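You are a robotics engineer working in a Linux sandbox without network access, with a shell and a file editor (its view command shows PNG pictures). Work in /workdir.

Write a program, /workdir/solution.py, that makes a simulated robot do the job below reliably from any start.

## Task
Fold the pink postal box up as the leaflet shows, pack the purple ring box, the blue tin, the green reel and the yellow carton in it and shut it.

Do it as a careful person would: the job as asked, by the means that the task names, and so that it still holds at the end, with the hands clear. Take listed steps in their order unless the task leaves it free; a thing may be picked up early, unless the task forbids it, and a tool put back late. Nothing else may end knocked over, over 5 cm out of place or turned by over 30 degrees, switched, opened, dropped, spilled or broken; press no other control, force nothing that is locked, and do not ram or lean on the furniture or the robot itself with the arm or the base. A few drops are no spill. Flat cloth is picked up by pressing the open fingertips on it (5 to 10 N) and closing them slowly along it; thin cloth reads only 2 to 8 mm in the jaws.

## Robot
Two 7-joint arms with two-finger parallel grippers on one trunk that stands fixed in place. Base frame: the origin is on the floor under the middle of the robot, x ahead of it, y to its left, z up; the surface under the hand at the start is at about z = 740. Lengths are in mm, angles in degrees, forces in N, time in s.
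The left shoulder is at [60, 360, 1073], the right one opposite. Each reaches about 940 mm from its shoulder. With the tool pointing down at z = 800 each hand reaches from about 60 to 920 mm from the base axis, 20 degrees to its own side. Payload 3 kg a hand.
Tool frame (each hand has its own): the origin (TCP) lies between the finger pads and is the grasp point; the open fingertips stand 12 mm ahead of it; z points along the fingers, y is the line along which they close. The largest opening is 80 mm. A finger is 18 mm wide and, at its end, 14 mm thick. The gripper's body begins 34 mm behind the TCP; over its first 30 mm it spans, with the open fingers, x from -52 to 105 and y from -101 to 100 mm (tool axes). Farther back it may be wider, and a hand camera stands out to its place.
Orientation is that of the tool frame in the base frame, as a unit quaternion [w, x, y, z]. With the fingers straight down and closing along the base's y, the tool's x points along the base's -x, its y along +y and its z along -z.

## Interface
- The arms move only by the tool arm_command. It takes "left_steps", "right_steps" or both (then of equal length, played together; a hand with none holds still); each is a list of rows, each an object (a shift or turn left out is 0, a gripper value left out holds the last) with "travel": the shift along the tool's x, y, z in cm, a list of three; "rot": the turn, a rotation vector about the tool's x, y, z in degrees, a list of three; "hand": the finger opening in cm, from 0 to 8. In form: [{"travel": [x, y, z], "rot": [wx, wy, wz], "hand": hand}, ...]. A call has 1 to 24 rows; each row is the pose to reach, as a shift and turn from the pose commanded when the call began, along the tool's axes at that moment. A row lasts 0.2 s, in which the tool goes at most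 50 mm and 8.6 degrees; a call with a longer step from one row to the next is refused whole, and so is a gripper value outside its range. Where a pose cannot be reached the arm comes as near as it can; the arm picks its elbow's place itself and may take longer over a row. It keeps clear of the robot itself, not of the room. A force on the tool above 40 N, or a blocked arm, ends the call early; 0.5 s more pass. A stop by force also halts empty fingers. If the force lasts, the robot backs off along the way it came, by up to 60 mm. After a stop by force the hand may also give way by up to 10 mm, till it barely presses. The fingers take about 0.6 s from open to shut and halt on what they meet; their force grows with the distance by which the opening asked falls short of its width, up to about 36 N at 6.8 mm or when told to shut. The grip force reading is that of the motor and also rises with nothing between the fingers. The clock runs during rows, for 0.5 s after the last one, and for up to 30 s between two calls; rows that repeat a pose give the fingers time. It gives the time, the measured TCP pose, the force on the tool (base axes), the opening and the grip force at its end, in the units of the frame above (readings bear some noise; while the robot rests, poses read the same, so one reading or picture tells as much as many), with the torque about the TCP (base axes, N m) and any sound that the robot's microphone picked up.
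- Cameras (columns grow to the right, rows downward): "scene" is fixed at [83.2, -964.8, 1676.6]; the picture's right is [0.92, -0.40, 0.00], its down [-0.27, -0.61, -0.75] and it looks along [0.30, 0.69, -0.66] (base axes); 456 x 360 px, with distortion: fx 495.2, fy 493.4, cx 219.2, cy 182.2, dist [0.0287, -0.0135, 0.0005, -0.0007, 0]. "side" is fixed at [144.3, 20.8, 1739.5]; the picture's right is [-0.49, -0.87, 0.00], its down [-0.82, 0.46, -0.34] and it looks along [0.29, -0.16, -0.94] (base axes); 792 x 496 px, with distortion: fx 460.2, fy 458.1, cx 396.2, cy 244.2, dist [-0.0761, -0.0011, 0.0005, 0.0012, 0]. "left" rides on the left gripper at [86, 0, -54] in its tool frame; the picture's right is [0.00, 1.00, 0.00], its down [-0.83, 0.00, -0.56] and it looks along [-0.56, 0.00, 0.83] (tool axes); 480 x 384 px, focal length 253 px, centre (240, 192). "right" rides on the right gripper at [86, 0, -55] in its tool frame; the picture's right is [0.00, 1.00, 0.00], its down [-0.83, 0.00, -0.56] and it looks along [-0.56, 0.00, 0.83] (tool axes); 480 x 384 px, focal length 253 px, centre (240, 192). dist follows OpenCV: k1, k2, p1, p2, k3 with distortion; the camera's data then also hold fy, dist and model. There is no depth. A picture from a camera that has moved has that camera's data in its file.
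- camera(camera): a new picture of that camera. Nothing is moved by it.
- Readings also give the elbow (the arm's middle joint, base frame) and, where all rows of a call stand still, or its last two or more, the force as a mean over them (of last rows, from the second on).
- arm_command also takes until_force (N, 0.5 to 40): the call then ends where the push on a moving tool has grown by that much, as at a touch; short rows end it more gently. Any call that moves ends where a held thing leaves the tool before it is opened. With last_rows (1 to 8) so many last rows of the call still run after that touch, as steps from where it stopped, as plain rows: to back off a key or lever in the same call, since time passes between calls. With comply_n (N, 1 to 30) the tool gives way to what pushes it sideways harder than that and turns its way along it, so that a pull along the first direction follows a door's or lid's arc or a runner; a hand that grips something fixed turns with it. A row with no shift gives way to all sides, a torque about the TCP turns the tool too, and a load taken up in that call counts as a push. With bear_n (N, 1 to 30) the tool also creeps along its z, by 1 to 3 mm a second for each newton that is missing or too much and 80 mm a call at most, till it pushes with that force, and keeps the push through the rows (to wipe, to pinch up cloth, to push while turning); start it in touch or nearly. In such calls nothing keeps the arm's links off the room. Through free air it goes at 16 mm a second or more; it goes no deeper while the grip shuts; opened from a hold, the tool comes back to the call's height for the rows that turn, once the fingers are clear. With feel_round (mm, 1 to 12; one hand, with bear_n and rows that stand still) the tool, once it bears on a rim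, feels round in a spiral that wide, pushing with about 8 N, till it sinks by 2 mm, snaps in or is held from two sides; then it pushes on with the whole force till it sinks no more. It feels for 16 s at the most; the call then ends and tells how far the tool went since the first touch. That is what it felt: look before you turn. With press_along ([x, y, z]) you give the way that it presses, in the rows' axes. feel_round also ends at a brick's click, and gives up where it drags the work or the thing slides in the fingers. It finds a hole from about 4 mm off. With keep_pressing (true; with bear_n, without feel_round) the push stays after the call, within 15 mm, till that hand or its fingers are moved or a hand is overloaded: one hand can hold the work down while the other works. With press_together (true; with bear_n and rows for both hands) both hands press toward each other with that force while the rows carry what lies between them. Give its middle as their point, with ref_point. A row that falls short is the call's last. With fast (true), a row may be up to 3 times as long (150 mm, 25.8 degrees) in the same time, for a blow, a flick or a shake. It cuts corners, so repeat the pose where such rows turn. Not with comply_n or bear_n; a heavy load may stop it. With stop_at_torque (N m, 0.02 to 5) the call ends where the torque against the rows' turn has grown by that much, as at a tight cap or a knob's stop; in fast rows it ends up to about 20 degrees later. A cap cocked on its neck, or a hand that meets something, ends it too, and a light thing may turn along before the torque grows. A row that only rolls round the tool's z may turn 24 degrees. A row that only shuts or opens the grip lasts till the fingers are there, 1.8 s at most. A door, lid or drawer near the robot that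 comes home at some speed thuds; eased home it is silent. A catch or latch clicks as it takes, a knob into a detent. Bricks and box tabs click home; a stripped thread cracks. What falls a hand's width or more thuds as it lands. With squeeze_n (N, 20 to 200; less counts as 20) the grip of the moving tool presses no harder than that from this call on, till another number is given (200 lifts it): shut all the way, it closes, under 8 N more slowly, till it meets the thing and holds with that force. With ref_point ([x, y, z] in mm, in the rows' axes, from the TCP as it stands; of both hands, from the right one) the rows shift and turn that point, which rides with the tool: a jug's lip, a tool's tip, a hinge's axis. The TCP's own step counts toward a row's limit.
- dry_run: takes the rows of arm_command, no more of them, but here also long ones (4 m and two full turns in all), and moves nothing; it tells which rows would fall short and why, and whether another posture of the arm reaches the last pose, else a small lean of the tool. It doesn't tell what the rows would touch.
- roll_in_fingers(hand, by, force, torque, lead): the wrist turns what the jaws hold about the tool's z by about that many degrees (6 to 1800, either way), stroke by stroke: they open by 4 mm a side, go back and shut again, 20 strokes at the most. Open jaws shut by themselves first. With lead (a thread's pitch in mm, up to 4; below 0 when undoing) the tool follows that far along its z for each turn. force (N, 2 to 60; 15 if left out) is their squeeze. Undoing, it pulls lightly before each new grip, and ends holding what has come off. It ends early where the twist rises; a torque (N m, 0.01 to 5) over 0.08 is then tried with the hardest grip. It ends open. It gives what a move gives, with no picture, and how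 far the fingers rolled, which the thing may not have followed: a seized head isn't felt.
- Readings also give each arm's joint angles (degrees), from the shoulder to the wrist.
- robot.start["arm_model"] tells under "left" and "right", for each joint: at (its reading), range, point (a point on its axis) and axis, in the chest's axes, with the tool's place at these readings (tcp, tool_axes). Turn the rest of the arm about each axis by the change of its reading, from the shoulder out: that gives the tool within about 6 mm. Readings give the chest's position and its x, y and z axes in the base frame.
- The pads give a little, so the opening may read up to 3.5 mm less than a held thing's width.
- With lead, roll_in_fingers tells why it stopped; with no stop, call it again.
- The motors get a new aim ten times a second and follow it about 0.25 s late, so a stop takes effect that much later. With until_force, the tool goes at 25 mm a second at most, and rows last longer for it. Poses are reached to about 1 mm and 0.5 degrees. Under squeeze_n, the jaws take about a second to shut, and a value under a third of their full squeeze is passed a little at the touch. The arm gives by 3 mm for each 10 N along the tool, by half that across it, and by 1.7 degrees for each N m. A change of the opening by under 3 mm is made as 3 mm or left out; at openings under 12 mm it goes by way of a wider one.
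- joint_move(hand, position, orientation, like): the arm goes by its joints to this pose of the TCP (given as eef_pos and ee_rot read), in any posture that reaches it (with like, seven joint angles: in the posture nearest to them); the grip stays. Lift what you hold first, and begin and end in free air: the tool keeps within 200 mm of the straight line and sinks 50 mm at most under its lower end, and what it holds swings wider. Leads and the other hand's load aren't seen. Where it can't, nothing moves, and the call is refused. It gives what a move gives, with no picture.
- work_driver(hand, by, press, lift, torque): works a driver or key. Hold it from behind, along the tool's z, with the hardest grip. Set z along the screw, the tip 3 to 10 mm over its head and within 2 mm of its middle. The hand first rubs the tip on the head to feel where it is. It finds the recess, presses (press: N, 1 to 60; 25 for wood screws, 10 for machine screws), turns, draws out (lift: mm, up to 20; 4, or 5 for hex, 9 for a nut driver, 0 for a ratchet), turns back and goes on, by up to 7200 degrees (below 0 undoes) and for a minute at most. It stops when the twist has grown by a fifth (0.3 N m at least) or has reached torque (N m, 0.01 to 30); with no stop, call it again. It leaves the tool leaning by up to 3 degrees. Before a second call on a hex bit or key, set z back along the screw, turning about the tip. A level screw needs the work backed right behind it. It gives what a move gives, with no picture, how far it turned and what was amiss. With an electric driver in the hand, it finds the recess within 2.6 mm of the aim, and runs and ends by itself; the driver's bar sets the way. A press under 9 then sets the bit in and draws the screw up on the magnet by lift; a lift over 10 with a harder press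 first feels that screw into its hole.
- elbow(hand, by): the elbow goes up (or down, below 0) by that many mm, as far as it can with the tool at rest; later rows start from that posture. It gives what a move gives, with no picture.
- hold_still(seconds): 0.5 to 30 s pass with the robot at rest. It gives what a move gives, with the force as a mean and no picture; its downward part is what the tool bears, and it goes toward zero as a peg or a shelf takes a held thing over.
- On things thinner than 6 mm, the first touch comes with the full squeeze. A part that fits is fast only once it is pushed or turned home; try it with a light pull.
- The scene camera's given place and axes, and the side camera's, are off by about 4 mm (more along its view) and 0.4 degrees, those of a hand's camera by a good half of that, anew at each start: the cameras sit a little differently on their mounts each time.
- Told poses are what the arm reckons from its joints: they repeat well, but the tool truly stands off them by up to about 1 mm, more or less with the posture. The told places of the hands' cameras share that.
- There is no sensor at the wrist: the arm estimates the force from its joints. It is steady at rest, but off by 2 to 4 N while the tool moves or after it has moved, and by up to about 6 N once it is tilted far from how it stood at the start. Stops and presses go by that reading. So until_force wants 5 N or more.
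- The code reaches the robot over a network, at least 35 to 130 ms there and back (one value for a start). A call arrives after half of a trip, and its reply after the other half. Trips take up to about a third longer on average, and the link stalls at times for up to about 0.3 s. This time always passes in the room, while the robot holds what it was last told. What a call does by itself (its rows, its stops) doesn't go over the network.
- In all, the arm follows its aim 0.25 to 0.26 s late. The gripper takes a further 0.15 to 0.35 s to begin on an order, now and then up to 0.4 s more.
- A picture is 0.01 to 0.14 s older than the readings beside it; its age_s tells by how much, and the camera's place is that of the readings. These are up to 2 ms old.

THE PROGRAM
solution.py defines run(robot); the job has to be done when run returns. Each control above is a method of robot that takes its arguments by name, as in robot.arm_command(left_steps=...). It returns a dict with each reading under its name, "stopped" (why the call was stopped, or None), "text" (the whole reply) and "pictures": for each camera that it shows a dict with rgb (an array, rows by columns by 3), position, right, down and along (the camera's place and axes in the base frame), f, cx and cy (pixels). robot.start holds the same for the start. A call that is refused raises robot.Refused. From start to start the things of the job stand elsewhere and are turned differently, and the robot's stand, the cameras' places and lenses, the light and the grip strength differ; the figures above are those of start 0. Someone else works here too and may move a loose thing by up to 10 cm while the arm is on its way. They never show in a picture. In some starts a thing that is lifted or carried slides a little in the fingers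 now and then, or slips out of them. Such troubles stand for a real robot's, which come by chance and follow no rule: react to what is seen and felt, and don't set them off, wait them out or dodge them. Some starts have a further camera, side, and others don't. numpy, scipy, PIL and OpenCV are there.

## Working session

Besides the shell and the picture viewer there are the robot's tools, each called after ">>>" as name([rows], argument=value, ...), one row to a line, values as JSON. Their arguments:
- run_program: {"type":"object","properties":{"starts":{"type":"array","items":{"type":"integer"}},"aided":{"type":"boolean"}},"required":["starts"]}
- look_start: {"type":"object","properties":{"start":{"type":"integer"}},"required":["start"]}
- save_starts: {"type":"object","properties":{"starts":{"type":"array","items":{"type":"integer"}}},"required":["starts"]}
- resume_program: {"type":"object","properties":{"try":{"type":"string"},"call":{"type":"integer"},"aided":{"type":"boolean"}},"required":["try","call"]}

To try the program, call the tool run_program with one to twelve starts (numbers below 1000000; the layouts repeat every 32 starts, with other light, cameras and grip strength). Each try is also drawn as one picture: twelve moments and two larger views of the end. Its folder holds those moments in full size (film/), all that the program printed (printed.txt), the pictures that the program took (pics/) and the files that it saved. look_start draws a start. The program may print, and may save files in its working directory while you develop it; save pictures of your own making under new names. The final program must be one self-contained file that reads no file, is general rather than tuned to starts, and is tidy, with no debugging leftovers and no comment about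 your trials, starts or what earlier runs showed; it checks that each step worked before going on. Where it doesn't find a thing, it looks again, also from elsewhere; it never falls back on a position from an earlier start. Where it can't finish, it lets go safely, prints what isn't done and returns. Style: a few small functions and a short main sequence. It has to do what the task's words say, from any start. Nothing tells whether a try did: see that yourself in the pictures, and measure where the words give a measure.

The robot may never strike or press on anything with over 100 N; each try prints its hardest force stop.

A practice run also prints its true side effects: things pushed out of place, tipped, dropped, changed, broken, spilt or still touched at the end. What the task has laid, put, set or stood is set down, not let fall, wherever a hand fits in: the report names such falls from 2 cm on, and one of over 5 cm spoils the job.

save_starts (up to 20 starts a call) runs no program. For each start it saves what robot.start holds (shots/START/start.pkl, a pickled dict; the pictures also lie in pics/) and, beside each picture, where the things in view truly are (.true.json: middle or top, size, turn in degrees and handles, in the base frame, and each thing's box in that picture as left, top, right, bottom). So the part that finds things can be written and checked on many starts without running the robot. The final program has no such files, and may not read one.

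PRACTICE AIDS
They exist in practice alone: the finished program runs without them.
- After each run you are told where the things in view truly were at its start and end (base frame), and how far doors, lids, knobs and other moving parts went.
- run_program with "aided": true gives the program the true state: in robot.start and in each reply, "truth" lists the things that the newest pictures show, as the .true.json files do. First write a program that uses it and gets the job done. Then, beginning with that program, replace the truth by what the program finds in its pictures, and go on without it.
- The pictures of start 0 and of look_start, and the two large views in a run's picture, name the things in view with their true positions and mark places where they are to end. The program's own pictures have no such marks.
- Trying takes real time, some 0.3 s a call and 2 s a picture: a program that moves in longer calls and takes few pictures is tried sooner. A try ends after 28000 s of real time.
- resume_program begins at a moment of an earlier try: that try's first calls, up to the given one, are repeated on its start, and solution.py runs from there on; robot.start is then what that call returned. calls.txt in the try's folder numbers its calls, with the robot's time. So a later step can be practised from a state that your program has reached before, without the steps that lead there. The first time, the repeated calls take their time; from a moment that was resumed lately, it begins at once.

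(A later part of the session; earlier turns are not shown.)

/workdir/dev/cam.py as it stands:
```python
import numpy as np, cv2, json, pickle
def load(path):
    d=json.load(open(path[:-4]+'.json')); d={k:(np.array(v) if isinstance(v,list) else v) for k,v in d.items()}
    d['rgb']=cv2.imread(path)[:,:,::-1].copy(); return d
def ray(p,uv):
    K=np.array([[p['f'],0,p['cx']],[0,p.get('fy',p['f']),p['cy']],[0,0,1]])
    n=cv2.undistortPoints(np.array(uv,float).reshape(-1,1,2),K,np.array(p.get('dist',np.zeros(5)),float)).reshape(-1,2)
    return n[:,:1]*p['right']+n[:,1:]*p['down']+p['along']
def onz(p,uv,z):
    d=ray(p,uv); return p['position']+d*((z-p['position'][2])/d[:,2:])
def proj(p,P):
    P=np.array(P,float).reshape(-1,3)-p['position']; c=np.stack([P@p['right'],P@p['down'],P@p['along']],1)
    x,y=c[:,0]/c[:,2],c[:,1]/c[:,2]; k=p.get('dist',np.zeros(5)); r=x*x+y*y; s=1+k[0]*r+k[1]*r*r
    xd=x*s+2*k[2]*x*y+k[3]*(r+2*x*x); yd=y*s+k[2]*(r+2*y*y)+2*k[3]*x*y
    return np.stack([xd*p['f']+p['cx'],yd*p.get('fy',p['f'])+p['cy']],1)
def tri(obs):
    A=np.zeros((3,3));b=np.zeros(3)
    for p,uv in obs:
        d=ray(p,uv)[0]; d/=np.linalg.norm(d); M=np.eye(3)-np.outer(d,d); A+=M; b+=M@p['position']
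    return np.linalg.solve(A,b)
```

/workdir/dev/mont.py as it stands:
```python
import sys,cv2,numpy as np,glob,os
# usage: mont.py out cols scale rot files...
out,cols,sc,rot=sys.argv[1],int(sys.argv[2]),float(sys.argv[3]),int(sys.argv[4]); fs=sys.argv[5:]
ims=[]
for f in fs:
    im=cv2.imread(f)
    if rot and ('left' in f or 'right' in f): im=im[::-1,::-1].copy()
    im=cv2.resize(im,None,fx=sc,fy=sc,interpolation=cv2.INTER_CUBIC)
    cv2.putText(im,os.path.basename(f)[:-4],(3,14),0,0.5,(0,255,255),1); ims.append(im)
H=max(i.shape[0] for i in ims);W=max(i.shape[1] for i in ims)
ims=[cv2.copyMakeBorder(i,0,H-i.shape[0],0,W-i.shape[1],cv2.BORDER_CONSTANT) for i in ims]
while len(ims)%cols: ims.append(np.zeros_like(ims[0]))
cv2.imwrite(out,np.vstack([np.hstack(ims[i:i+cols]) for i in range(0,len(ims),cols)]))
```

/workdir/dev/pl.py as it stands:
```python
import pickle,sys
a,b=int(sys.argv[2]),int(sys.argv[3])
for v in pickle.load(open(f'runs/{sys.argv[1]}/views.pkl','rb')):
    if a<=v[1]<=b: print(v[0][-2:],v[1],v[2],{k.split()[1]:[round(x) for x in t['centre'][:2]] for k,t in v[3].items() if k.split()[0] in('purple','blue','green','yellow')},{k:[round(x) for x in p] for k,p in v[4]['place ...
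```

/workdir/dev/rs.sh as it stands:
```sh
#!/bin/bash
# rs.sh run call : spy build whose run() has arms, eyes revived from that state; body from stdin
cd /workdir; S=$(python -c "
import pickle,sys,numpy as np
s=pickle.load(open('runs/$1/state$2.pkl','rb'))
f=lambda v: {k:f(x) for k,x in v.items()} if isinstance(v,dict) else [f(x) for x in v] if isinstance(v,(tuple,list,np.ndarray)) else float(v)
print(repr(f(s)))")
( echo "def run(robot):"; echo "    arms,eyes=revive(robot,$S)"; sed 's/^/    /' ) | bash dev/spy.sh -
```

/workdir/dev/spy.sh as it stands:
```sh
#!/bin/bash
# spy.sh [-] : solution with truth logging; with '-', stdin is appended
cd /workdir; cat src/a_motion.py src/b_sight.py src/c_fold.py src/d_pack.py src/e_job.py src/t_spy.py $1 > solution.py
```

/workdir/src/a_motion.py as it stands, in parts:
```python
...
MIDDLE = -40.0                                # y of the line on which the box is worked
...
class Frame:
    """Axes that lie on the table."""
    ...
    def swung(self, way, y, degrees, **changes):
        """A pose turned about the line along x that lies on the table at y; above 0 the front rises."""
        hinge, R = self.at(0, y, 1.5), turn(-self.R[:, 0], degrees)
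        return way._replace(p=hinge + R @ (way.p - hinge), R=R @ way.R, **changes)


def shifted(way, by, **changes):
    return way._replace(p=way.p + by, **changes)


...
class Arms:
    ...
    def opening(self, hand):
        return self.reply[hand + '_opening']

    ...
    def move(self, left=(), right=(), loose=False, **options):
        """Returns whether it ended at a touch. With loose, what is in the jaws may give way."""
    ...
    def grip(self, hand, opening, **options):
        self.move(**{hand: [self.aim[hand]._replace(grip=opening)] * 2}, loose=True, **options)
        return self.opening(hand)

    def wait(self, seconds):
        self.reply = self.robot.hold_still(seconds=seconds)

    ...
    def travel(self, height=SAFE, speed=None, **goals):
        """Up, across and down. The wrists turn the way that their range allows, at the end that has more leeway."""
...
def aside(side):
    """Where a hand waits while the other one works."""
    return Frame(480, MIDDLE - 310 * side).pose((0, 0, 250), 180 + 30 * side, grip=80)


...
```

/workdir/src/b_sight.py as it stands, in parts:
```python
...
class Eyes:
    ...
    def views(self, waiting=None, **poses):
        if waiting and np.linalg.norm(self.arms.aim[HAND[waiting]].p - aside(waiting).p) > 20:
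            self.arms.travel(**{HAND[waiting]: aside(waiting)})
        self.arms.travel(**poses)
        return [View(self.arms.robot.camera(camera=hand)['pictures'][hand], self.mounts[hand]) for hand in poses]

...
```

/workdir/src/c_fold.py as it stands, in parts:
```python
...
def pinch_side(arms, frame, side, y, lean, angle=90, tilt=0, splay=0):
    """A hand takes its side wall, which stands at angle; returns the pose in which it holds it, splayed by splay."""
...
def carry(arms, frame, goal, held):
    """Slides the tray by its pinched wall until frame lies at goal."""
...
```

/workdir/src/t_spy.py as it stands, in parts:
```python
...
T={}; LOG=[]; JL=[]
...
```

>>> run_program(starts=[1,3,11,12,19,25], aided=true)

```text
start 1: the program ran to its end; ended at 615 s after 243 calls; force stops 0; side effects: none; picture: runs/089_start1/film.png
truly, at the start (base frame, mm): pink postal box middle [623.0, -41.0, 741.0], turned 20.0 degrees; purple ring box middle [762.0, 187.0, 755.0], turned 52.0 degrees; pink postal box inside top [622.0, -39.0, 743.0], turned 20.0 degrees; blue tin middle [607.0, 340.0, 751.0], turned 147.0 degrees; green reel middle [792.0, -214.0, 750.0], turned 28.0 degrees; yellow carton middle [679.0, -282.0, 751.0], turned -73.0 degrees; pink postal box left front ear middle [544.0, -166.0, 741.0], turned to -0.0 degrees (shut 90.0, open 0.0); pink postal box lid flap middle [536.0, 194.0, 741.0], turned to 0.0 degrees (shut 90.0, open 0.0); pink postal box left side middle [512.0, -82.0, 741.0], turned to 0.0 degrees (shut 90.0, open 0.0); pink postal box right lid wing middle [664.0, 160.0, 741.0], turned to 0.0 degrees (shut 90.0, open 0.0); pink postal box lid middle [564.0, 120.0, 741.0], turned to -0.0 degrees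 (shut 90.0, open 0.0); pink postal box front wall middle [654.0, -123.0, 741.0], turned to -0.0 degrees (shut 90.0, open 0.0); pink postal box left back ear middle [482.0, 1.0, 741.0], turned to 0.0 degrees (shut 90.0, open 0.0); pink postal box wall top middle [662.0, -147.0, 741.0], turned to -0.0 degrees (shut 90.0, open 0.0); pink postal box inner wall middle [671.0, -170.0, 741.0], turned to 0.0 degrees (shut 90.0, open 0.0); pink postal box right back ear middle [703.0, 82.0, 741.0], turned to 0.0 degrees (shut 90.0, open 0.0)
truly, at the end (base frame, mm): pink postal box middle [501.0, -40.0, 741.0], turned -89.0 degrees; purple ring box middle [474.0, 345.0, 755.0], turned 90.0 degrees; pink postal box inside top [503.0, -40.0, 743.0], turned -89.0 degrees; blue tin middle [607.0, 340.0, 751.0], turned 147.0 degrees; green reel middle [674.0, -425.0, 750.0], turned 17.0 degrees; yellow carton middle [524.0, -425.0, 751.0], turned -90.0 degrees; pink postal box left lid wing middle [649.0, 69.0, 811.0], turned to 0.9 degrees (shut 90.0, open 0.0); pink postal box right lid wing middle [651.0, -147.0, 811.0], turned to 0.1 degrees (shut 90.0, open 0.0); pink postal box right back ear middle [567.0, -112.0, 763.0], turned to 86.3 degrees (shut 90.0, open 0.0); pink postal box right side middle [502.0, -137.0, 763.0], turned to 89.0 degrees (shut 90.0, open 0.0); pink postal box left back ear middle [565.0, 32.0, 763.0], turned to 87.1 degrees (shut 90.0, open 0.0); pink postal box left side middle [500.0, 56.0, 763.0], turned to 90.8 degrees (shut 90.0, open 0.0); pink postal box lid flap middle [708.0, -38.0, 860.0], turned to 0.0 degrees (shut 90.0, open 0.0); pink postal box lid middle [648.0, -39.0, 809.0], turned to -0.1 degrees (shut 90.0, open 0.0); pink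 postal box right front ear middle [439.0, -111.0, 763.0], turned to 89.5 degrees (shut 90.0, open 0.0); pink postal box left front ear middle [437.0, 28.0, 763.0], turned to 89.6 degrees (shut 90.0, open 0.0)
truly, parts that move: pink postal box left front ear turns from 90 (shut) to 0 (open) degrees: -0 at the start, -0 to 153.2 on the way, 89.6 at the end; pink postal box lid flap turns from 90 (shut) to 0 (open) degrees: 0 at the start, 0 to 0 on the way, 0 at the end; pink postal box left side turns from 90 (shut) to 0 (open) degrees: 0 at the start, 0 to 132.3 on the way, 90.8 at the end; pink postal box right lid wing turns from 90 (shut) to 0 (open) degrees: 0 at the start, 0 to 0.1 on the way, 0.1 at the end; pink postal box lid turns from 90 (shut) to 0 (open) degrees: -0 at the start, -0.1 to 6.4 on the way, -0.1 at the end; pink postal box front wall turns from 90 (shut) to 0 (open) degrees: -0 at the start, -0 to 91.7 on the way, 89.3 at the end; pink postal box left back ear turns from 90 (shut) to 0 (open) degrees: 0 at the start, 0 to 151.8 on the way, 87.1 at the end; pink postal box wall top turns from 90 (shut) to 0 (open) degrees: -0 at the start, -0 to 87 on the way, 87 at the end
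#6 622 -41 20
 #32 reel unseen
#53 622 -41 20
#64 569 -79 -40
#76 551 -47 -83
#83 578 -39 -90
#93 579 -39 -90
#102 580 -40 -90 ls22
#113 581 -39 -90 rs22
#123 581 -40 -90 ls77
#135 582 -39 -90 rs78
#153 582 -39 -90 ls73 lfe88 lbe89
#171 582 -41 -90 ls77 rs72 rfe88 rbe88
#176 582 -40 -90 rs76
 #185 stopped in row 19 (right hand): the held thing left the tool
 #191 heard: click, click
#198 584 -43 -90 front90 top85 inner95 ls89 rs88
#213 504 -41 -89 back36
#228 502 -40 -89 back40
#243 503 -41 -89
Not done: fold the back wall, fold the flap, fold the wings, pack the things, shut the lid (it is not right after 3 tries).

start 3: the program ran to its end; ended at 1001 s after 400 calls; force stops 0; side effects: none; picture: runs/089_start3/film.png
truly, at the start (base frame, mm): pink postal box middle [600.0, 7.0, 741.0], turned -142.0 degrees; purple ring box middle [592.0, 327.0, 755.0], turned 3.0 degrees; pink postal box inside top [601.0, 6.0, 743.0], turned -142.0 degrees; blue tin middle [767.0, 236.0, 751.0], turned 112.0 degrees; green reel middle [799.0, -314.0, 750.0], turned -68.0 degrees; yellow carton middle [453.0, -238.0, 751.0], turned 45.0 degrees; pink postal box right lid wing middle [623.0, -196.0, 741.0], turned to 0.0 degrees (shut 90.0, open 0.0); pink postal box right back ear middle [562.0, -135.0, 741.0], turned to 0.0 degrees (shut 90.0, open 0.0); pink postal box left front ear middle [637.0, 151.0, 741.0], turned to -0.0 degrees (shut 90.0, open 0.0); pink postal box inner wall middle [515.0, 115.0, 741.0], turned to 0.0 degrees (shut 90.0, open 0.0); pink postal box wall top middle [530.0, 96.0, 741.0], turned to -0.0 degrees (shut 90.0, open 0.0); pink postal box front wall middle [546.0, 76.0, 741.0], turned to -0.0 degrees (shut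 90.0, open 0.0); pink postal box right side middle [507.0, -66.0, 741.0], turned to 0.0 degrees (shut 90.0, open 0.0); pink postal box lid middle [706.0, -128.0, 741.0], turned to -0.0 degrees (shut 90.0, open 0.0); pink postal box left side middle [693.0, 80.0, 741.0], turned to 0.0 degrees (shut 90.0, open 0.0); pink postal box lid flap middle [755.0, -189.0, 741.0], turned to 0.0 degrees (shut 90.0, open 0.0)
truly, at the end (base frame, mm): pink postal box middle [514.0, -39.0, 741.0], turned 0.0 degrees; purple ring box middle [477.0, -63.0, 758.0], turned 90.0 degrees; pink postal box inside top [514.0, -38.0, 743.0], turned 0.0 degrees; blue tin middle [477.0, -18.0, 754.0], turned -125.0 degrees; green reel middle [552.0, -21.0, 753.0], turned -5.0 degrees; yellow carton middle [551.0, -67.0, 754.0], turned -180.0 degrees; pink postal box wall top middle [514.0, -103.0, 785.0], turned to 89.3 degrees (shut 90.0, open 0.0); pink postal box left front ear middle [445.0, -103.0, 763.0], turned to 89.5 degrees (shut 90.0, open 0.0); pink postal box left back ear middle [441.0, 24.0, 763.0], turned to 89.3 degrees (shut 90.0, open 0.0); pink postal box front wall middle [514.0, -106.0, 763.0], turned to 89.3 degrees (shut 90.0, open 0.0); pink postal box back wall middle [513.0, 28.0, 763.0], turned to 87.1 degrees (shut 90.0, open 0.0); pink postal box inner wall middle [514.0, -99.0, 764.0], turned to 89.8 degrees (shut 90.0, open 0.0); pink postal box lid flap middle [514.0, -95.0, 765.0], turned to 85.5 degrees (shut 90.0, open 0.0); pink postal box lid middle [514.0, -32.0, 783.0], turned to 94.0 degrees (shut 90.0, open 0.0); pink postal box left lid wing middle [422.0, -35.0, 767.0], turned to 92.7 degrees (shut 90.0, open 0.0); pink postal box right front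 ear middle [584.0, -102.0, 763.0], turned to 89.5 degrees (shut 90.0, open 0.0)
truly, parts that move: pink postal box right lid wing turns from 90 (shut) to 0 (open) degrees: 0 at the start, 0 to 167.1 on the way, 93.1 at the end; pink postal box right back ear turns from 90 (shut) to 0 (open) degrees: 0 at the start, 0 to 152.1 on the way, 89.3 at the end; pink postal box left front ear turns from 90 (shut) to 0 (open) degrees: -0 at the start, -0 to 154.7 on the way, 89.5 at the end; pink postal box inner wall turns from 90 (shut) to 0 (open) degrees: 0 at the start, 0 to 109.7 on the way, 89.8 at the end; pink postal box wall top turns from 90 (shut) to 0 (open) degrees: -0 at the start, -0 to 90.9 on the way, 89.3 at the end; pink postal box front wall turns from 90 (shut) to 0 (open) degrees: -0 at the start, -0 to 91.7 on the way, 89.3 at the end; pink postal box right side turns from 90 (shut) to 0 (open) degrees: 0 at the start, 0 to 132.7 on the way, 89.3 at the end; pink postal box lid turns from 90 (shut) to 0 (open) degrees: -0 at the start, -0.1 to 94 on the way, 94 at the end
#6 601 6 -142
 #32 reel unseen
#55 601 7 -142
#65 546 -32 -98
#74 574 -41 -90
#85 574 -41 -90
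#94 574 -41 -91 ls22
#103 574 -41 -91 rs21
#113 575 -41 -91 ls78
#123 576 -41 -91 rs78
#141 576 -41 -91 ls72 lfe89 lbe90
#159 575 -42 -91 ls77 rs71 rfe89 rbe89
#164 576 -41 -91 rs74
#169 576 -41 -91 rs77
 #178 stopped in row 19 (right hand): the held thing left the tool
 #186 heard: click, click
#193 577 -42 -92 front91 top85/90 inner95/89 ls89 rs88
#209 504 -41 -90 back36
#224 501 -39 -90 base40 back0
#235 500 -37 -91 flap22
#246 500 -36 -91 flap63
#255 500 -36 -91 lw22
#266 501 -36 -91 rw21
#275 501 -36 -91 lw94
#290 501 -36 -91 rw94
#302 501 -35 -91 base1 back38
#320 501 -36 -91
#336 501 -36 -91
 #339 tin off [2.6 1.6]
#353 501 -36 -91
#372 501 -36 -91
#386 515 -39 0
#400 515 -39 0 back88 lid93 flap85
The box is folded, packed and shut.

start 11: the program ran to its end; ended at 1057 s after 411 calls; force stops 0; side effects: none; picture: runs/089_start11/film.png
truly, at the start (base frame, mm): pink postal box middle [491.0, 171.0, 741.0], turned 90.0 degrees; purple ring box middle [351.0, 405.0, 755.0], turned 161.0 degrees; pink postal box inside top [489.0, 171.0, 743.0], turned 90.0 degrees; blue tin middle [525.0, 491.0, 751.0], turned 15.0 degrees; green reel middle [631.0, -110.0, 750.0], turned 13.0 degrees; yellow carton middle [722.0, 53.0, 751.0], turned -151.0 degrees; pink postal box left side middle [491.0, 53.0, 741.0], turned to 0.0 degrees (shut 90.0, open 0.0); pink postal box left front ear middle [581.0, 53.0, 741.0], turned to -0.0 degrees (shut 90.0, open 0.0); pink postal box left back ear middle [403.0, 53.0, 741.0], turned to 0.0 degrees (shut 90.0, open 0.0); pink postal box right side middle [491.0, 289.0, 741.0], turned to 0.0 degrees (shut 90.0, open 0.0); pink postal box front wall middle [579.0, 171.0, 741.0], turned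 to -0.0 degrees (shut 90.0, open 0.0); pink postal box right back ear middle [403.0, 289.0, 741.0], turned to 0.0 degrees (shut 90.0, open 0.0); pink postal box left lid wing middle [317.0, 63.0, 741.0], turned to 0.0 degrees (shut 90.0, open 0.0); pink postal box wall top middle [604.0, 171.0, 741.0], turned to -0.0 degrees (shut 90.0, open 0.0); pink postal box back wall middle [403.0, 171.0, 741.0], turned to -0.0 degrees (shut 90.0, open 0.0); pink postal box inner wall middle [628.0, 171.0, 741.0], turned to 0.0 degrees (shut 90.0, open 0.0)
truly, at the end (base frame, mm): pink postal box middle [499.0, -41.0, 741.0], turned 0.0 degrees; purple ring box middle [463.0, -66.0, 758.0], turned -90.0 degrees; pink postal box inside top [499.0, -39.0, 743.0], turned 0.0 degrees; blue tin middle [463.0, -18.0, 754.0], turned 108.0 degrees; yellow carton middle [536.0, -64.0, 754.0], turned 180.0 degrees; pink postal box wall top middle [498.0, -104.0, 785.0], turned to 89.4 degrees (shut 90.0, open 0.0); pink postal box left front ear middle [429.0, -104.0, 763.0], turned to 89.5 degrees (shut 90.0, open 0.0); pink postal box left back ear middle [427.0, 23.0, 763.0], turned to 89.3 degrees (shut 90.0, open 0.0); pink postal box front wall middle [498.0, -107.0, 763.0], turned to 89.3 degrees (shut 90.0, open 0.0); pink postal box back wall middle [499.0, 27.0, 763.0], turned to 87.1 degrees (shut 90.0, open 0.0); pink postal box inner wall middle [498.0, -100.0, 763.0], turned to 89.6 degrees (shut 90.0, open 0.0); pink postal box lid flap middle [498.0, -96.0, 765.0], turned to 85.4 degrees (shut 90.0, open 0.0); pink postal box lid middle [499.0, -34.0, 783.0], turned to 94.1 degrees (shut 90.0, open 0.0); pink postal box left lid wing middle [407.0, -35.0, 767.0],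 turned to 92.4 degrees (shut 90.0, open 0.0); pink postal box right back ear middle [571.0, 23.0, 763.0], turned to 89.3 degrees (shut 90.0, open 0.0); pink postal box left side middle [402.0, -40.0, 763.0], turned to 89.8 degrees (shut 90.0, open 0.0)
truly, parts that move: pink postal box left side turns from 90 (shut) to 0 (open) degrees: 0 at the start, 0 to 132.9 on the way, 89.8 at the end; pink postal box left front ear turns from 90 (shut) to 0 (open) degrees: -0 at the start, -0 to 153.3 on the way, 89.5 at the end; pink postal box left back ear turns from 90 (shut) to 0 (open) degrees: 0 at the start, 0 to 153.8 on the way, 89.3 at the end; pink postal box right side turns from 90 (shut) to 0 (open) degrees: 0 at the start, 0 to 131.8 on the way, 89.3 at the end; pink postal box front wall turns from 90 (shut) to 0 (open) degrees: -0 at the start, -0 to 91.7 on the way, 89.3 at the end; pink postal box right back ear turns from 90 (shut) to 0 (open) degrees: 0 at the start, 0 to 153.6 on the way, 89.3 at the end; pink postal box left lid wing turns from 90 (shut) to 0 (open) degrees: 0 at the start, 0 to 165.4 on the way, 92.4 at the end; pink postal box wall top turns from 90 (shut) to 0 (open) degrees: -0 at the start, -0 to 89.9 on the way, 89.4 at the end
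 #3 carton unseen
#9 491 171 90 q0.78
 #49 elbows 428.0 -361.0
 #50 elbows 428.9 -361.0
 #51 elbows 428.9 -361.0
 #52 elbows 426.0 -361.0
#60 491 171 90
#72 559 -29 92
#85 507 14 -177
#101 456 -32 -98
#108 485 -41 -90
#121 485 -40 -90
#130 485 -43 -90 ls22
#139 485 -42 -90 rs22
#149 486 -42 -90 ls78
#159 487 -42 -90 rs78
#179 486 -43 -90 ls73 lfe89 lbe88
#197 486 -43 -90 ls77 rs71 rfe88 rbe90
#202 486 -44 -90 rs77
 #216 heard: click, click
#225 487 -45 -89 front91 top86/90 inner95/89 ls89 rs89
#240 427 -40 -89 base38
#249 425 -39 -90 flap26
#262 425 -39 -90 flap66
#271 426 -39 -90 lw23
#280 426 -38 -90 rw24
#289 425 -38 -90 lw94
#302 426 -38 -90 rw95
#314 426 -38 -90 base0 back36
#328 426 -38 -90
#346 426 -38 -90
#363 426 -39 -90
#379 426 -38 -90
#395 501 -40 0
#411 500 -41 0 q0.84 back87 lid96 flap85
The box is folded, packed and shut.

start 12: the program ran to its end; ended at 992 s after 378 calls; force stops 0; side effects: none; picture: runs/089_start12/film.png
truly, at the start (base frame, mm): pink postal box middle [640.0, -90.0, 741.0], turned -4.0 degrees; purple ring box middle [478.0, 301.0, 755.0], turned -153.0 degrees; pink postal box inside top [640.0, -88.0, 743.0], turned -4.0 degrees; blue tin middle [693.0, 337.0, 751.0], turned 70.0 degrees; green reel middle [488.0, -240.0, 750.0], turned -23.0 degrees; yellow carton middle [630.0, -319.0, 751.0], turned -155.0 degrees; pink postal box lid flap middle [657.0, 159.0, 741.0], turned to 0.0 degrees (shut 90.0, open 0.0); pink postal box inner wall middle [630.0, -227.0, 741.0], turned to 0.0 degrees (shut 90.0, open 0.0); pink postal box wall top middle [632.0, -203.0, 741.0], turned to -0.0 degrees (shut 90.0, open 0.0); pink postal box front wall middle [634.0, -178.0, 741.0], turned to -0.0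 degrees (shut 90.0, open 0.0); pink postal box lid middle [652.0, 81.0, 741.0], turned to -0.0 degrees (shut 90.0, open 0.0); pink postal box left lid wing middle [544.0, 91.0, 741.0], turned to 0.0 degrees (shut 90.0, open 0.0); pink postal box left front ear middle [516.0, -172.0, 741.0], turned to -0.0 degrees (shut 90.0, open 0.0); pink postal box right front ear middle [751.0, -188.0, 741.0], turned to -0.0 degrees (shut 90.0, open 0.0); pink postal box right lid wing middle [760.0, 76.0, 741.0], turned to 0.0 degrees (shut 90.0, open 0.0); pink postal box left side middle [522.0, -82.0, 741.0], turned to 0.0 degrees (shut 90.0, open 0.0)
truly, at the end (base frame, mm): pink postal box middle [513.0, -38.0, 741.0], turned 0.0 degrees; purple ring box middle [477.0, -60.0, 758.0], turned -89.0 degrees; pink postal box inside top [513.0, -36.0, 743.0], turned 0.0 degrees; blue tin middle [478.0, -17.0, 754.0], turned 171.0 degrees; green reel middle [551.0, -18.0, 753.0], turned 41.0 degrees; yellow carton middle [550.0, -62.0, 754.0], turned 0.0 degrees; pink postal box wall top middle [513.0, -101.0, 785.0], turned to 81.3 degrees (shut 90.0, open 0.0); pink postal box left back ear middle [441.0, 26.0, 763.0], turned to 89.3 degrees (shut 90.0, open 0.0); pink postal box left front ear middle [444.0, -101.0, 763.0], turned to 89.5 degrees (shut 90.0, open 0.0); pink postal box back wall middle [514.0, 30.0, 763.0], turned to 87.2 degrees (shut 90.0, open 0.0); pink postal box front wall middle [513.0, -104.0, 763.0], turned to 89.4 degrees (shut 90.0, open 0.0); pink postal box inner wall middle [513.0, -97.0, 764.0], turned to 97.6 degrees (shut 90.0, open 0.0); pink postal box lid flap middle [513.0, -93.0, 762.0], turned to 84.5 degrees (shut 90.0, open 0.0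); pink postal box lid middle [513.0, -30.0, 782.0], turned to 95.1 degrees (shut 90.0, open 0.0); pink postal box left lid wing middle [422.0, -32.0, 766.0], turned to 93.5 degrees (shut 90.0, open 0.0); pink postal box right front ear middle [583.0, -101.0, 763.0], turned to 89.5 degrees (shut 90.0, open 0.0)
truly, parts that move: pink postal box lid flap turns from 90 (shut) to 0 (open) degrees: 0 at the start, 0 to 117 on the way, 84.5 at the end; pink postal box inner wall turns from 90 (shut) to 0 (open) degrees: 0 at the start, 0 to 119.8 on the way, 97.6 at the end; pink postal box wall top turns from 90 (shut) to 0 (open) degrees: -0 at the start, -0 to 81.8 on the way, 81.3 at the end; pink postal box front wall turns from 90 (shut) to 0 (open) degrees: -0 at the start, -0 to 91.7 on the way, 89.4 at the end; pink postal box lid turns from 90 (shut) to 0 (open) degrees: -0 at the start, -0.1 to 95.1 on the way, 95.1 at the end; pink postal box left lid wing turns from 90 (shut) to 0 (open) degrees: 0 at the start, 0 to 167 on the way, 93.5 at the end; pink postal box left front ear turns from 90 (shut) to 0 (open) degrees: -0 at the start, -0 to 152.5 on the way, 89.5 at the end; pink postal box right front ear turns from 90 (shut) to 0 (open) degrees: -0 at the start, -0 to 151.5 on the way, 89.5 at the end
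#6 639 -91 -4 q0.60
#37 639 -91 -4
#49 547 -52 -82
#60 576 -40 -90
#70 576 -40 -90
#79 578 -41 -90 ls22
#88 579 -39 -90 rs22
#98 580 -39 -90 ls78
#108 580 -39 -90 rs77
#126 581 -39 -90 ls72 lfe89 lbe89
#144 580 -40 -90 ls77 rs71 rfe88 rbe89
#149 580 -40 -90 rs77
 #158 stopped in row 23 (right hand): the held thing left the tool
 #164 heard: click, click
#171 580 -44 -91 front91 top85 inner95 ls88 rs88
#186 501 -42 -90 base39
#197 500 -40 -91 flap24
#208 500 -40 -91 flap64
#217 501 -40 -91 lw23
#228 501 -40 -91 rw23
#239 502 -39 -91 lw94
#250 502 -39 -91 rw94
#262 501 -39 -91 base1 back36
#278 501 -39 -91
#294 501 -39 -91
#313 501 -39 -91
Drawing back: the thing is not in the fingers
#327 501 -39 -91
 #330 carton unseen
 #333 carton unseen
#350 501 -39 -91
#364 516 -38 0
#378 515 -38 0 q0.82 back87 lid94 flap85
The box is folded, packed and shut.

start 19: the program ran to its end; ended at 1102 s after 433 calls; force stops 0; side effects: none; picture: runs/089_start19/film.png
truly, at the start (base frame, mm): pink postal box middle [670.0, 46.0, 741.0], turned 76.0 degrees; purple ring box middle [538.0, 281.0, 755.0], turned -113.0 degrees; pink postal box inside top [668.0, 47.0, 743.0], turned 76.0 degrees; blue tin middle [819.0, 208.0, 751.0], turned -178.0 degrees; green reel middle [588.0, -171.0, 750.0], turned 64.0 degrees; yellow carton middle [514.0, -269.0, 751.0], turned -63.0 degrees; pink postal box right lid wing middle [527.0, 193.0, 741.0], turned to 0.0 degrees (shut 90.0, open 0.0); pink postal box lid flap middle [427.0, 107.0, 741.0], turned to -0.0 degrees (shut 90.0, open 0.0); pink postal box right back ear middle [613.0, 182.0, 741.0], turned to 0.0 degrees (shut 90.0, open 0.0); pink postal box lid middle [503.0, 88.0, 741.0], turned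 to -0.0 degrees (shut 90.0, open 0.0); pink postal box left side middle [641.0, -68.0, 741.0], turned to 0.0 degrees (shut 90.0, open 0.0); pink postal box left back ear middle [556.0, -47.0, 741.0], turned to 0.0 degrees (shut 90.0, open 0.0); pink postal box left front ear middle [729.0, -90.0, 741.0], turned to -0.0 degrees (shut 90.0, open 0.0); pink postal box back wall middle [584.0, 68.0, 741.0], turned to -0.0 degrees (shut 90.0, open 0.0); pink postal box left lid wing middle [475.0, -16.0, 741.0], turned to 0.0 degrees (shut 90.0, open 0.0); pink postal box right side middle [698.0, 161.0, 741.0], turned to 0.0 degrees (shut 90.0, open 0.0)
truly, at the end (base frame, mm): pink postal box middle [575.0, -37.0, 741.0], turned 0.0 degrees; pink postal box inside top [575.0, -36.0, 743.0], turned 0.0 degrees; blue tin middle [538.0, -16.0, 754.0], turned -62.0 degrees; green reel middle [611.0, -18.0, 753.0], turned 123.0 degrees; yellow carton middle [610.0, -62.0, 754.0], turned 0.0 degrees; pink postal box wall top middle [575.0, -101.0, 785.0], turned to 90.5 degrees (shut 90.0, open 0.0); pink postal box left front ear middle [505.0, -101.0, 763.0], turned to 89.5 degrees (shut 90.0, open 0.0); pink postal box left back ear middle [502.0, 26.0, 763.0], turned to 89.3 degrees (shut 90.0, open 0.0); pink postal box back wall middle [574.0, 30.0, 763.0], turned to 87.2 degrees (shut 90.0, open 0.0); pink postal box front wall middle [575.0, -104.0, 763.0], turned to 89.3 degrees (shut 90.0, open 0.0); pink postal box inner wall middle [575.0, -97.0, 763.0], turned to 88.5 degrees (shut 90.0, open 0.0); pink postal box lid flap middle [575.0, -93.0, 762.0], turned to 84.5 degrees (shut 90.0, open 0.0); pink postal box lid middle [575.0, -30.0, 782.0], turned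 to 95.0 degrees (shut 90.0, open 0.0); pink postal box left lid wing middle [484.0, -33.0, 766.0], turned to 94.1 degrees (shut 90.0, open 0.0); pink postal box right front ear middle [644.0, -101.0, 763.0], turned to 89.5 degrees (shut 90.0, open 0.0); pink postal box right back ear middle [647.0, 26.0, 763.0], turned to 89.3 degrees (shut 90.0, open 0.0)
truly, parts that move: pink postal box right lid wing turns from 90 (shut) to 0 (open) degrees: 0 at the start, 0 to 165.6 on the way, 92.4 at the end; pink postal box lid flap turns from 90 (shut) to 0 (open) degrees: -0 at the start, -0 to 116.9 on the way, 84.5 at the end; pink postal box right back ear turns from 90 (shut) to 0 (open) degrees: 0 at the start, 0 to 152.4 on the way, 89.3 at the end; pink postal box lid turns from 90 (shut) to 0 (open) degrees: -0 at the start, -0.2 to 95 on the way, 95 at the end; pink postal box left side turns from 90 (shut) to 0 (open) degrees: 0 at the start, 0 to 134.1 on the way, 89.6 at the end; pink postal box left back ear turns from 90 (shut) to 0 (open) degrees: 0 at the start, 0 to 155.4 on the way, 89.3 at the end; pink postal box left front ear turns from 90 (shut) to 0 (open) degrees: -0 at the start, -0.1 to 152.6 on the way, 89.5 at the end; pink postal box back wall turns from 90 (shut) to 0 (open) degrees: -0 at the start, -0.8 to 90.6 on the way, 87.2 at the end
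 #3 tin off [7.3 0. ]
#6 670 45 76 q0.79
 #45 carton unseen
#51 670 45 76
#61 707 -48 77
#73 655 -95 -4
#85 605 -49 -82
#92 634 -40 -90
#104 634 -40 -90
#113 635 -40 -90 ls22
#122 636 -39 -90 rs23
#132 637 -40 -90 ls78
#144 638 -40 -90 rs78
#164 639 -39 -91 ls72 lfe88 lbe91 rs76
#182 638 -38 -91 ls77 rs72 rfe89 rbe88
#187 639 -36 -91 rs75
 #203 heard: click, click
#210 640 -38 -92 front90 top91 inner95/88 ls89 rs87
#226 520 -39 -90 back38
#241 518 -40 -90 base41 back0
#252 517 -38 -90 flap25
#263 517 -39 -90 flap63
#274 518 -39 -90 lw23
#283 518 -39 -90 rw22
#296 518 -39 -90 lw95
#307 519 -39 -91 rw94
#319 518 -37 -91 base0 back39
#335 518 -37 -91
 #340 tin off [ 3.1 -0.4]
#351 518 -37 -91
 #354 tin off [3.1 1.5]
#368 518 -37 -91
 #378 stopped in row 15 (right hand): the held thing left the tool
Drawing back: stopped in row 15 (right hand): the held thing left the tool; the commanded pose is now the measured one
#385 518 -37 -91
 #388 carton unseen
#405 518 -37 -91
#419 575 -38 0
#433 576 -37 0 back87 lid95 flap85
The box is folded, packed and shut.

start 25: the program ran to its end; ended at 559 s after 204 calls; force stops 0; side effects: postal left dust is still touched; picture: runs/089_start25/film.png
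truly, at the start (base frame, mm): pink postal box middle [665.0, 10.0, 741.0], turned 24.0 degrees; purple ring box middle [687.0, 357.0, 755.0], turned -50.0 degrees; pink postal box inside top [664.0, 12.0, 743.0], turned 24.0 degrees; blue tin middle [819.0, 317.0, 751.0], turned -77.0 degrees; green reel middle [673.0, -314.0, 750.0], turned 41.0 degrees; yellow carton middle [827.0, -201.0, 751.0], turned 63.0 degrees; pink postal box lid flap middle [564.0, 239.0, 741.0], turned to 0.0 degrees (shut 90.0, open 0.0); pink postal box lid middle [596.0, 167.0, 741.0], turned to -0.0 degrees (shut 90.0, open 0.0); pink postal box right lid wing middle [693.0, 213.0, 741.0], turned to 0.0 degrees (shut 90.0, open 0.0); pink postal box left lid wing middle [496.0, 126.0, 741.0], turned to 0.0 degrees (shut 90.0, open 0.0); pink postal box back wall middle [629.0, 91.0, 741.0], turned to -0.0 degrees (shut 90.0, open 0.0); pink postal box left front ear middle [594.0, -120.0, 741.0], turned to -0.0 degrees (shut 90.0, open 0.0); pink postal box right back ear middle [737.0, 138.0, 741.0], turned to 0.0 degrees (shut 90.0, open 0.0); pink postal box left side middle [557.0, -37.0, 741.0], turned to 0.0 degrees (shut 90.0, open 0.0); pink postal box left back ear middle [522.0, 43.0, 741.0], turned to 0.0 degrees (shut 90.0, open 0.0); pink postal box wall top middle [711.0, -93.0, 741.0], turned to -0.0 degrees (shut 90.0, open 0.0)
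truly, at the end (base frame, mm): pink postal box middle [568.0, -37.0, 742.0], turned -91.0 degrees; purple ring box middle [687.0, 357.0, 755.0], turned -50.0 degrees; pink postal box inside top [569.0, -37.0, 743.0], turned -91.0 degrees; blue tin middle [819.0, 317.0, 751.0], turned -77.0 degrees; green reel middle [669.0, -426.0, 750.0], turned 26.0 degrees; yellow carton middle [768.0, -366.0, 751.0], turned 89.0 degrees; pink postal box left back ear middle [632.0, 34.0, 763.0], turned to 88.4 degrees (shut 90.0, open 0.0); pink postal box left side middle [569.0, 59.0, 764.0], turned to 90.4 degrees (shut 90.0, open 0.0); pink postal box left lid wing middle [731.0, 69.0, 791.0], turned to 0.8 degrees (shut 90.0, open 0.0); pink postal box back wall middle [653.0, -38.0, 752.0], turned to 28.2 degrees (shut 90.0, open 0.0); pink postal box lid middle [727.0, -39.0, 789.0], turned to -1.0 degrees (shut 90.0, open 0.0); pink postal box left front ear middle [505.0, 32.0, 764.0], turned to 89.6 degrees (shut 90.0, open 0.0); pink postal box wall top middle [504.0, -37.0, 786.0], turned to 80.9 degrees (shut 90.0, open 0.0); pink postal box inner wall middle [508.0, -37.0, 765.0], turned to 98.0 degrees (shut 90.0, open 0.0); pink postal box front wall middle [501.0, -37.0, 764.0], turned to 89.4 degrees (shut 90.0, open 0.0); pink postal box right back ear middle [632.0, -111.0, 763.0], turned to 87.2 degrees (shut 90.0, open 0.0)
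truly, parts that move: pink postal box lid flap turns from 90 (shut) to 0 (open) degrees: 0 at the start, 0 to 0 on the way, 0 at the end; pink postal box lid turns from 90 (shut) to 0 (open) degrees: -0 at the start, -1 to 1.2 on the way, -1 at the end; pink postal box right lid wing turns from 90 (shut) to 0 (open) degrees: 0 at the start, 0 to 0.1 on the way, 0.1 at the end; pink postal box left lid wing turns from 90 (shut) to 0 (open) degrees: 0 at the start, 0 to 0.8 on the way, 0.8 at the end; pink postal box back wall turns from 90 (shut) to 0 (open) degrees: -0 at the start, -0.1 to 78.5 on the way, 28.2 at the end; pink postal box left front ear turns from 90 (shut) to 0 (open) degrees: -0 at the start, -0 to 153.8 on the way, 89.6 at the end; pink postal box right back ear turns from 90 (shut) to 0 (open) degrees: 0 at the start, 0 to 151.1 on the way, 87.2 at the end; pink postal box left side turns from 90 (shut) to 0 (open) degrees: 0 at the start, 0 to 132.2 on the way, 90.4 at the end
 #3 carton off [ 7.1 -1.7]
#6 663 14 24 ERR -1.7 3.3 -0.2 q0.80
 #9 reel off [2.5 2.9]
 #19 reel unseen
 #25 carton off [4.1 0.7]
#40 663 13 24 ERR -1.7 3.2 -0.2
#50 718 -84 24 ERR -1.5 3.6 -0.2
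Drawing back: a pose is out of reach
#62 662 -80 -33 ERR -0.6 3.6 -0.2
Drawing back: a pose is out of reach
#75 643 -49 -80 ERR -0.3 3.6 -0.2
#82 676 -41 -89 ERR -0.7 3.3 0.0
#91 676 -41 -89 ERR -0.5 3.3 0.0
#100 679 -46 -89 ls21
#109 679 -45 -89 rs22
#119 680 -46 -89 ls77
#129 681 -45 -89 rs77
#149 681 -46 -89 ls71 lfe89 lbe90
#167 680 -47 -89 ls77 rs71 rfe89 rbe88
#172 681 -46 -90 rs76
 #181 stopped in row 21 (right hand): the held thing left the tool
 #187 heard: click, click
#194 684 -47 -90 front90 top90/81 inner95 ls89 rs88
 #200 left hand out of reach, approached as far as the arm can: row 12 (row 12: the arm is stretched; short by 8.0 mm and 5.0 degrees)
Drawing back: a pose is out of reach
 #202 left hand out of reach, approached as far as the arm can: row 1 (row 1: the arm is stretched; short by 14.0 mm and 0.0 degrees)
Not done: fold the back wall, fold the flap, fold the wings, pack the things, shut the lid (a pose is out of reach).
 #204 left hand out of reach, approached as far as the arm can: row 1 (row 1: the arm is stretched; short by 14.0 mm and 0.0 degrees)
```

```bash
cd /workdir; ls runs | tail -8; python dev/pl.py 089_start25 0 40 | cut -c1-330; for r in runs/088* runs/089*; do python -c "
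import pickle,sys
print('$r',pickle.load(open('$r/views.pkl','rb'))[-1][4]['edge'])"; done; ls runs/089_start25/pics | head
```

```text
088_start27
088_start3
089_start1
089_start11
089_start12
089_start19
089_start25
089_start3
['search', 'pair'] 3 ['left', 'right'] {'ring': [687, 357], 'tin': [819, 317], 'reel': [673, -314], 'carton': [827, -201]} {} None
['look', 'pair'] 6 ['left', 'right'] {'ring': [687, 357], 'tin': [819, 317], 'reel': [673, -314], 'carton': [827, -201]} {'ring box': [684, 357, 42], 'tin': [819, 319, 89], 'reel': [677, -316, 146], 'carton': [834, -203, 64]} 502.0
['park', 'approach'] 9 ['right'] {'ring': [687, 357], 'tin': [819, 317], 'reel': [673, -314], 'carton': [827, -201]} {'ring box': [684, 357, 42], 'tin': [819, 319, 89], 'reel': [677, -316, 146], 'carton': [834, -203, 64]} 502.0
['search', 'pair'] 19 ['left', 'right'] {'ring': [687, 357], 'tin': [819, 317], 'reel': [669, -426], 'carton': [827, -201]} {'ring box': [684, 357, 42], 'tin': [819, 319, 89], 'reel': [672, -425, 180], 'carton': [834, -203, 64]} 502.0
['search', 'pair'] 22 ['left', 'right'] {'ring': [687, 357], 'tin': [819, 317], 'reel': [669, -426], 'carton': [827, -201]} {'ring box': [684, 357, 42], 'tin': [819, 319, 89], 'reel': [672, -425, 180], 'carton': [834, -203, 64]} 502.0
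['park', 'approach'] 25 ['right'] {'ring': [687, 357], 'tin': [819, 317], 'reel': [669, -426], 'carton': [827, -201]} {'ring box': [684, 357, 42], 'tin': [819, 319, 89], 'reel': [672, -423, -5], 'carton': [834, -203, 64]} 502.0
['search', 'pair'] 35 ['left', 'right'] {'ring': [687, 357], 'tin': [819, 317], 'reel': [669, -426], 'carton': [768, -366]} {'ring box': [684, 357, 42], 'tin': [819, 319, 89], 'reel': [672, -423, -5], 'carton': [772, -365, 180]} 502.0
['look', 'pair'] 40 ['left', 'right'] {'ring': [687, 357], 'tin': [819, 317], 'reel': [669, -426], 'carton': [768, -366]} {'ring box': [684, 357, 42], 'tin': [819, 319, 89], 'reel': [672, -423, -5], 'carton': [773, -363, 89]} 502.0
runs/088_start0 302.0
runs/088_start1 404.0
runs/088_start11 300.0
runs/088_start16 352.0
runs/088_start27 404.0
runs/088_start3 400.0
runs/089_start1 404.0
runs/089_start11 300.0
runs/089_start12 402.0
runs/089_start19 460.0
runs/089_start25 502.0
runs/089_start3 400.0
000_left.json
000_left.png
000_right.json
000_right.png
000_scene.json
000_scene.png
000_side.json
000_side.png
002_left.json
002_left.png
```

```bash
cd /workdir; ls runs/089_start25/pics | sed -n 7,20p; python dev/mont.py /tmp/m.png 2 1 0 runs/089_start25/pics/002_left.png runs/089_start25/pics/003_right.png runs/089_start19/pics/002_left.png runs/089_start19/pics/003_right.png; cat dev/v.py | head -40; cat dev/data.py
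```

```text
000_side.json
000_side.png
002_left.json
002_left.png
003_right.json
003_right.png
006_left.json
006_left.png
007_right.json
007_right.png
011_right.json
011_right.png
023_left.json
023_left.png
import sys,time; sys.path.insert(0,'/workdir/dev')
from data import *
exec(''.join(open('/workdir/src/%s.py'%n).read() for n in ('a_motion','b_sight')))
np.set_printoptions(suppress=True,linewidth=200,precision=2)
EDGE={0:300,22:400,13:450,16:350,18:400,11:300,27:400,21:300,9:450,2:400,7:350}
def draw(view,box,scale=2):
    im=cv2.resize((np.clip(view.rgb*0.8,0,1)*255).astype(np.uint8)[:,:,::-1],None,fx=scale,fy=scale,interpolation=cv2.INTER_CUBIC)
    for f in faces(box,view.eye): cv2.polylines(im,[np.round(((view.project(f)+.5)*scale-.5)*8).astype(np.int32)],True,(0,120,0),1,cv2.LINE_AA,3)
    return im
def calib(run):
    o,_=looks(run); M={h:np.zeros(6) for h in HAND.values()}; edge=EDGE[int(run.split('start')[1])%32]
    V=[View(load(f),M[f[:-4].split('_')[-1]]) for t,fs,_ in o if t in('survey','survey2','start') for f in fs]
    maps=[card_map(v,edge+460) for v in V]
    box=locate(V[:2],maps[:2],dict(FLAT,x=550,y=0,yaw=0),range(0,360,6))
    box,_=refine(V,box,dict(x=20,y=20,yaw=10)); box,q=refine(V,box,dict(x=20,y=20,yaw=10),list(M.values()))
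    return o,M,V,box,q,edge
TN={'back':'back wall','lid':'lid','flap':'lid flap','front':'front wall','top':'wall top','inner':'inner wall','left wing':'left lid wing','right wing':'right lid wing'}
def truth_box(N,prev):
    b=dict(prev); tilt=N['box']['tilt'] if 'box' in N else prev['base']
    for k in PANELS:
        n=TN.get(k,k)
        if n in N and 'now' in N[n]: b[k]=N[n]['now']-(tilt if k=='back' else 0)
    b['base']=tilt
    P=[];Q=[]
    for n,q in (('box',(0,0)),('left side',(-96.5,0)),('right side',(96.5,0)),('front wall',(0,-66.5)),('back wall',(0,66.5))):
        if n in N: P.append(N[n].get('pivot',N[n]['centre'])); Q.append(q)
    if len(P)>1:
        P=np.array(P)[:,:2];Q=np.array(Q,float); Q[:,1]=66.5+(Q[:,1]-66.5)*np.cos(np.radians(tilt)); p=P-P.mean(0); q=Q-Q.mean(0)
        b['yaw']=np.degrees(np.arctan2((q[:,0]*p[:,1]-q[:,1]*p[:,0]).sum(),(p*q).sum())); b['x'],b['y']=P.mean(0)-turn(Z,b['yaw'])[:2,:2]@Q.mean(0)
    return b
SH=lambda k:''.join(w[0] for w in k.split()) if ' ' in k else k
def diff(b,t,tol=3): return 'd %.1f %.1f %.1f '%(b['x']-t['x'],b['y']-t['y'],wrap(b['yaw']-t['yaw']))+' '.join('%s %d/%d'%(SH(k),round(b[k]),round(t[k])) for k in PANELS if abs(b[k]-t[k])>tol)
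def expect(tag,b,cnt):
    b=dict(b); h=('left','right')[cnt.get(tag,0)%2]; cnt[tag]=cnt.get(tag,0)+1
    b.update({'lift side':{h+' side':22},'side':{h+' side':78},'ears':{h+' front ear':88,h+' back ear':88},'front':{'front':90,'top':85,'inner':95,'left side':89,'right side':89},
      'back':{'base':35},'lift flap':{'flap':22},'flap':{'flap':65},'lift wing':{h+' wing':17},'wing':{h+' wing':94},'stood':{'base':0,'back':35},'turned':{'yaw':0},'shut':{'back':88,'lid':93,'flap':85}}.get(tag,{}))
    return b
import sys,glob,os,pickle,re; sys.path.insert(0,'/workdir/dev')
from cam import *
def looks(run):
    """[(tag,[pictures],truth,names)] of a run"""
    L=pickle.load(open(run+'/looks.pkl','rb'))
    files=sorted(f for f in glob.glob(run+'/pics/*.png') if re.search(r'/\d+_(left|right)\.png',f) and not os.path.basename(f).startswith('000'))
    out=[];i=0
    for tag,n,N in L:
        k=1 if tag.startswith(('hover','put')) else 2
        out.append((tag,files[i:i+k],N)); i+=k
    return out,len(files)-i
if __name__=='__main__':
    for r in sorted(glob.glob('runs/*/looks.pkl')):
        o,rest=looks(os.path.dirname(r)); print(r[5:-10],len(o),rest,end=' | ')
```

View /tmp/m.png

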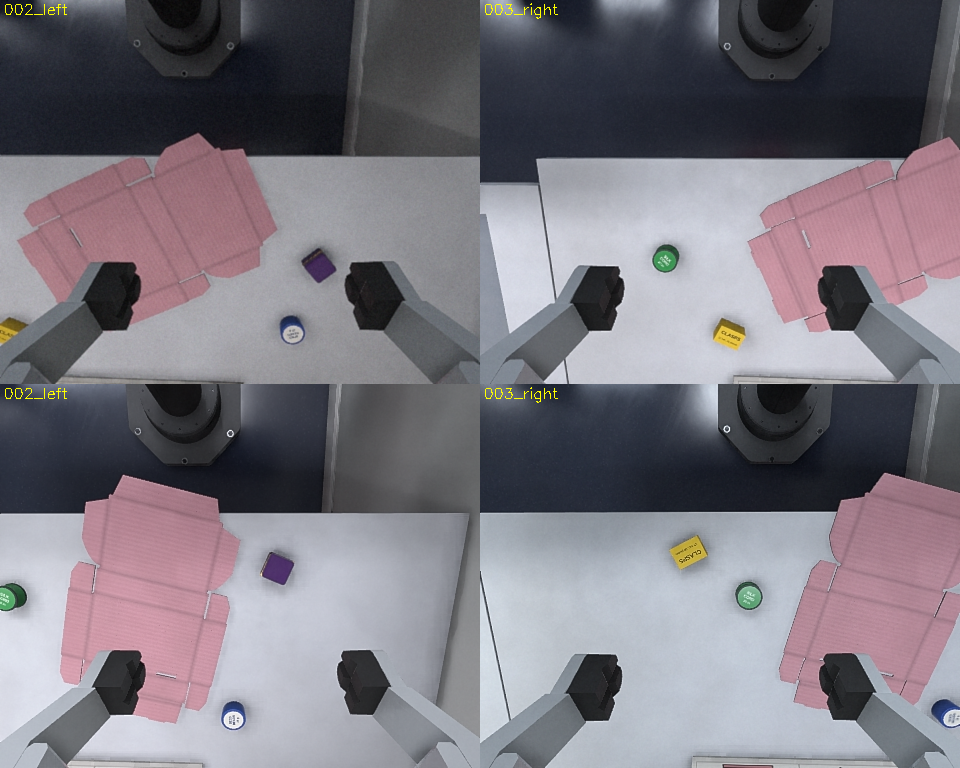

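```bash
cd /workdir; bash dev/rs.sh 089_start1 198 <<'E'
def show(tag):
    print(tag,'tilt',T['box']['tilt'],'bw',T['back wall']['now'],'lid z',T['lid']['centre'][2],'box',T['box']['centre'],arms.reply['left_force'],arms.opening('left'))
goal=Frame(500,MIDDLE,-90)
arms.travel(right=aside(1)); arms.robot.camera(camera='scene')
held = carry(arms, eyes.frame, goal, pinch_side(arms, eyes.frame, -1, -15, -36))
arms.robot.camera(camera='scene'); show('carried')
arms.move(left=[goal.swung(held, 66.5, a, speed=15) for a in (*range(0, 81, 8), 86)]); show('86')
arms.wait(2.5); show('held')
arms.move(left=[goal.swung(held, 66.5, a, speed=15) for a in (80,72,64,56)]); show('56')
for a in (48,42):
    arms.move(left=[goal.swung(held, 66.5, a, speed=15)]); show(a)
arms.grip('left',24); show('open')
arms.wait(1); show('open')
arms.robot.camera(camera='scene')
arms.move(left=[shifted(arms.aim['left'], -60 * arms.aim['left'].R[:, 2], speed=15)]); show('away')
arms.wait(2); show('away')
E
```

```text
(no output)
```

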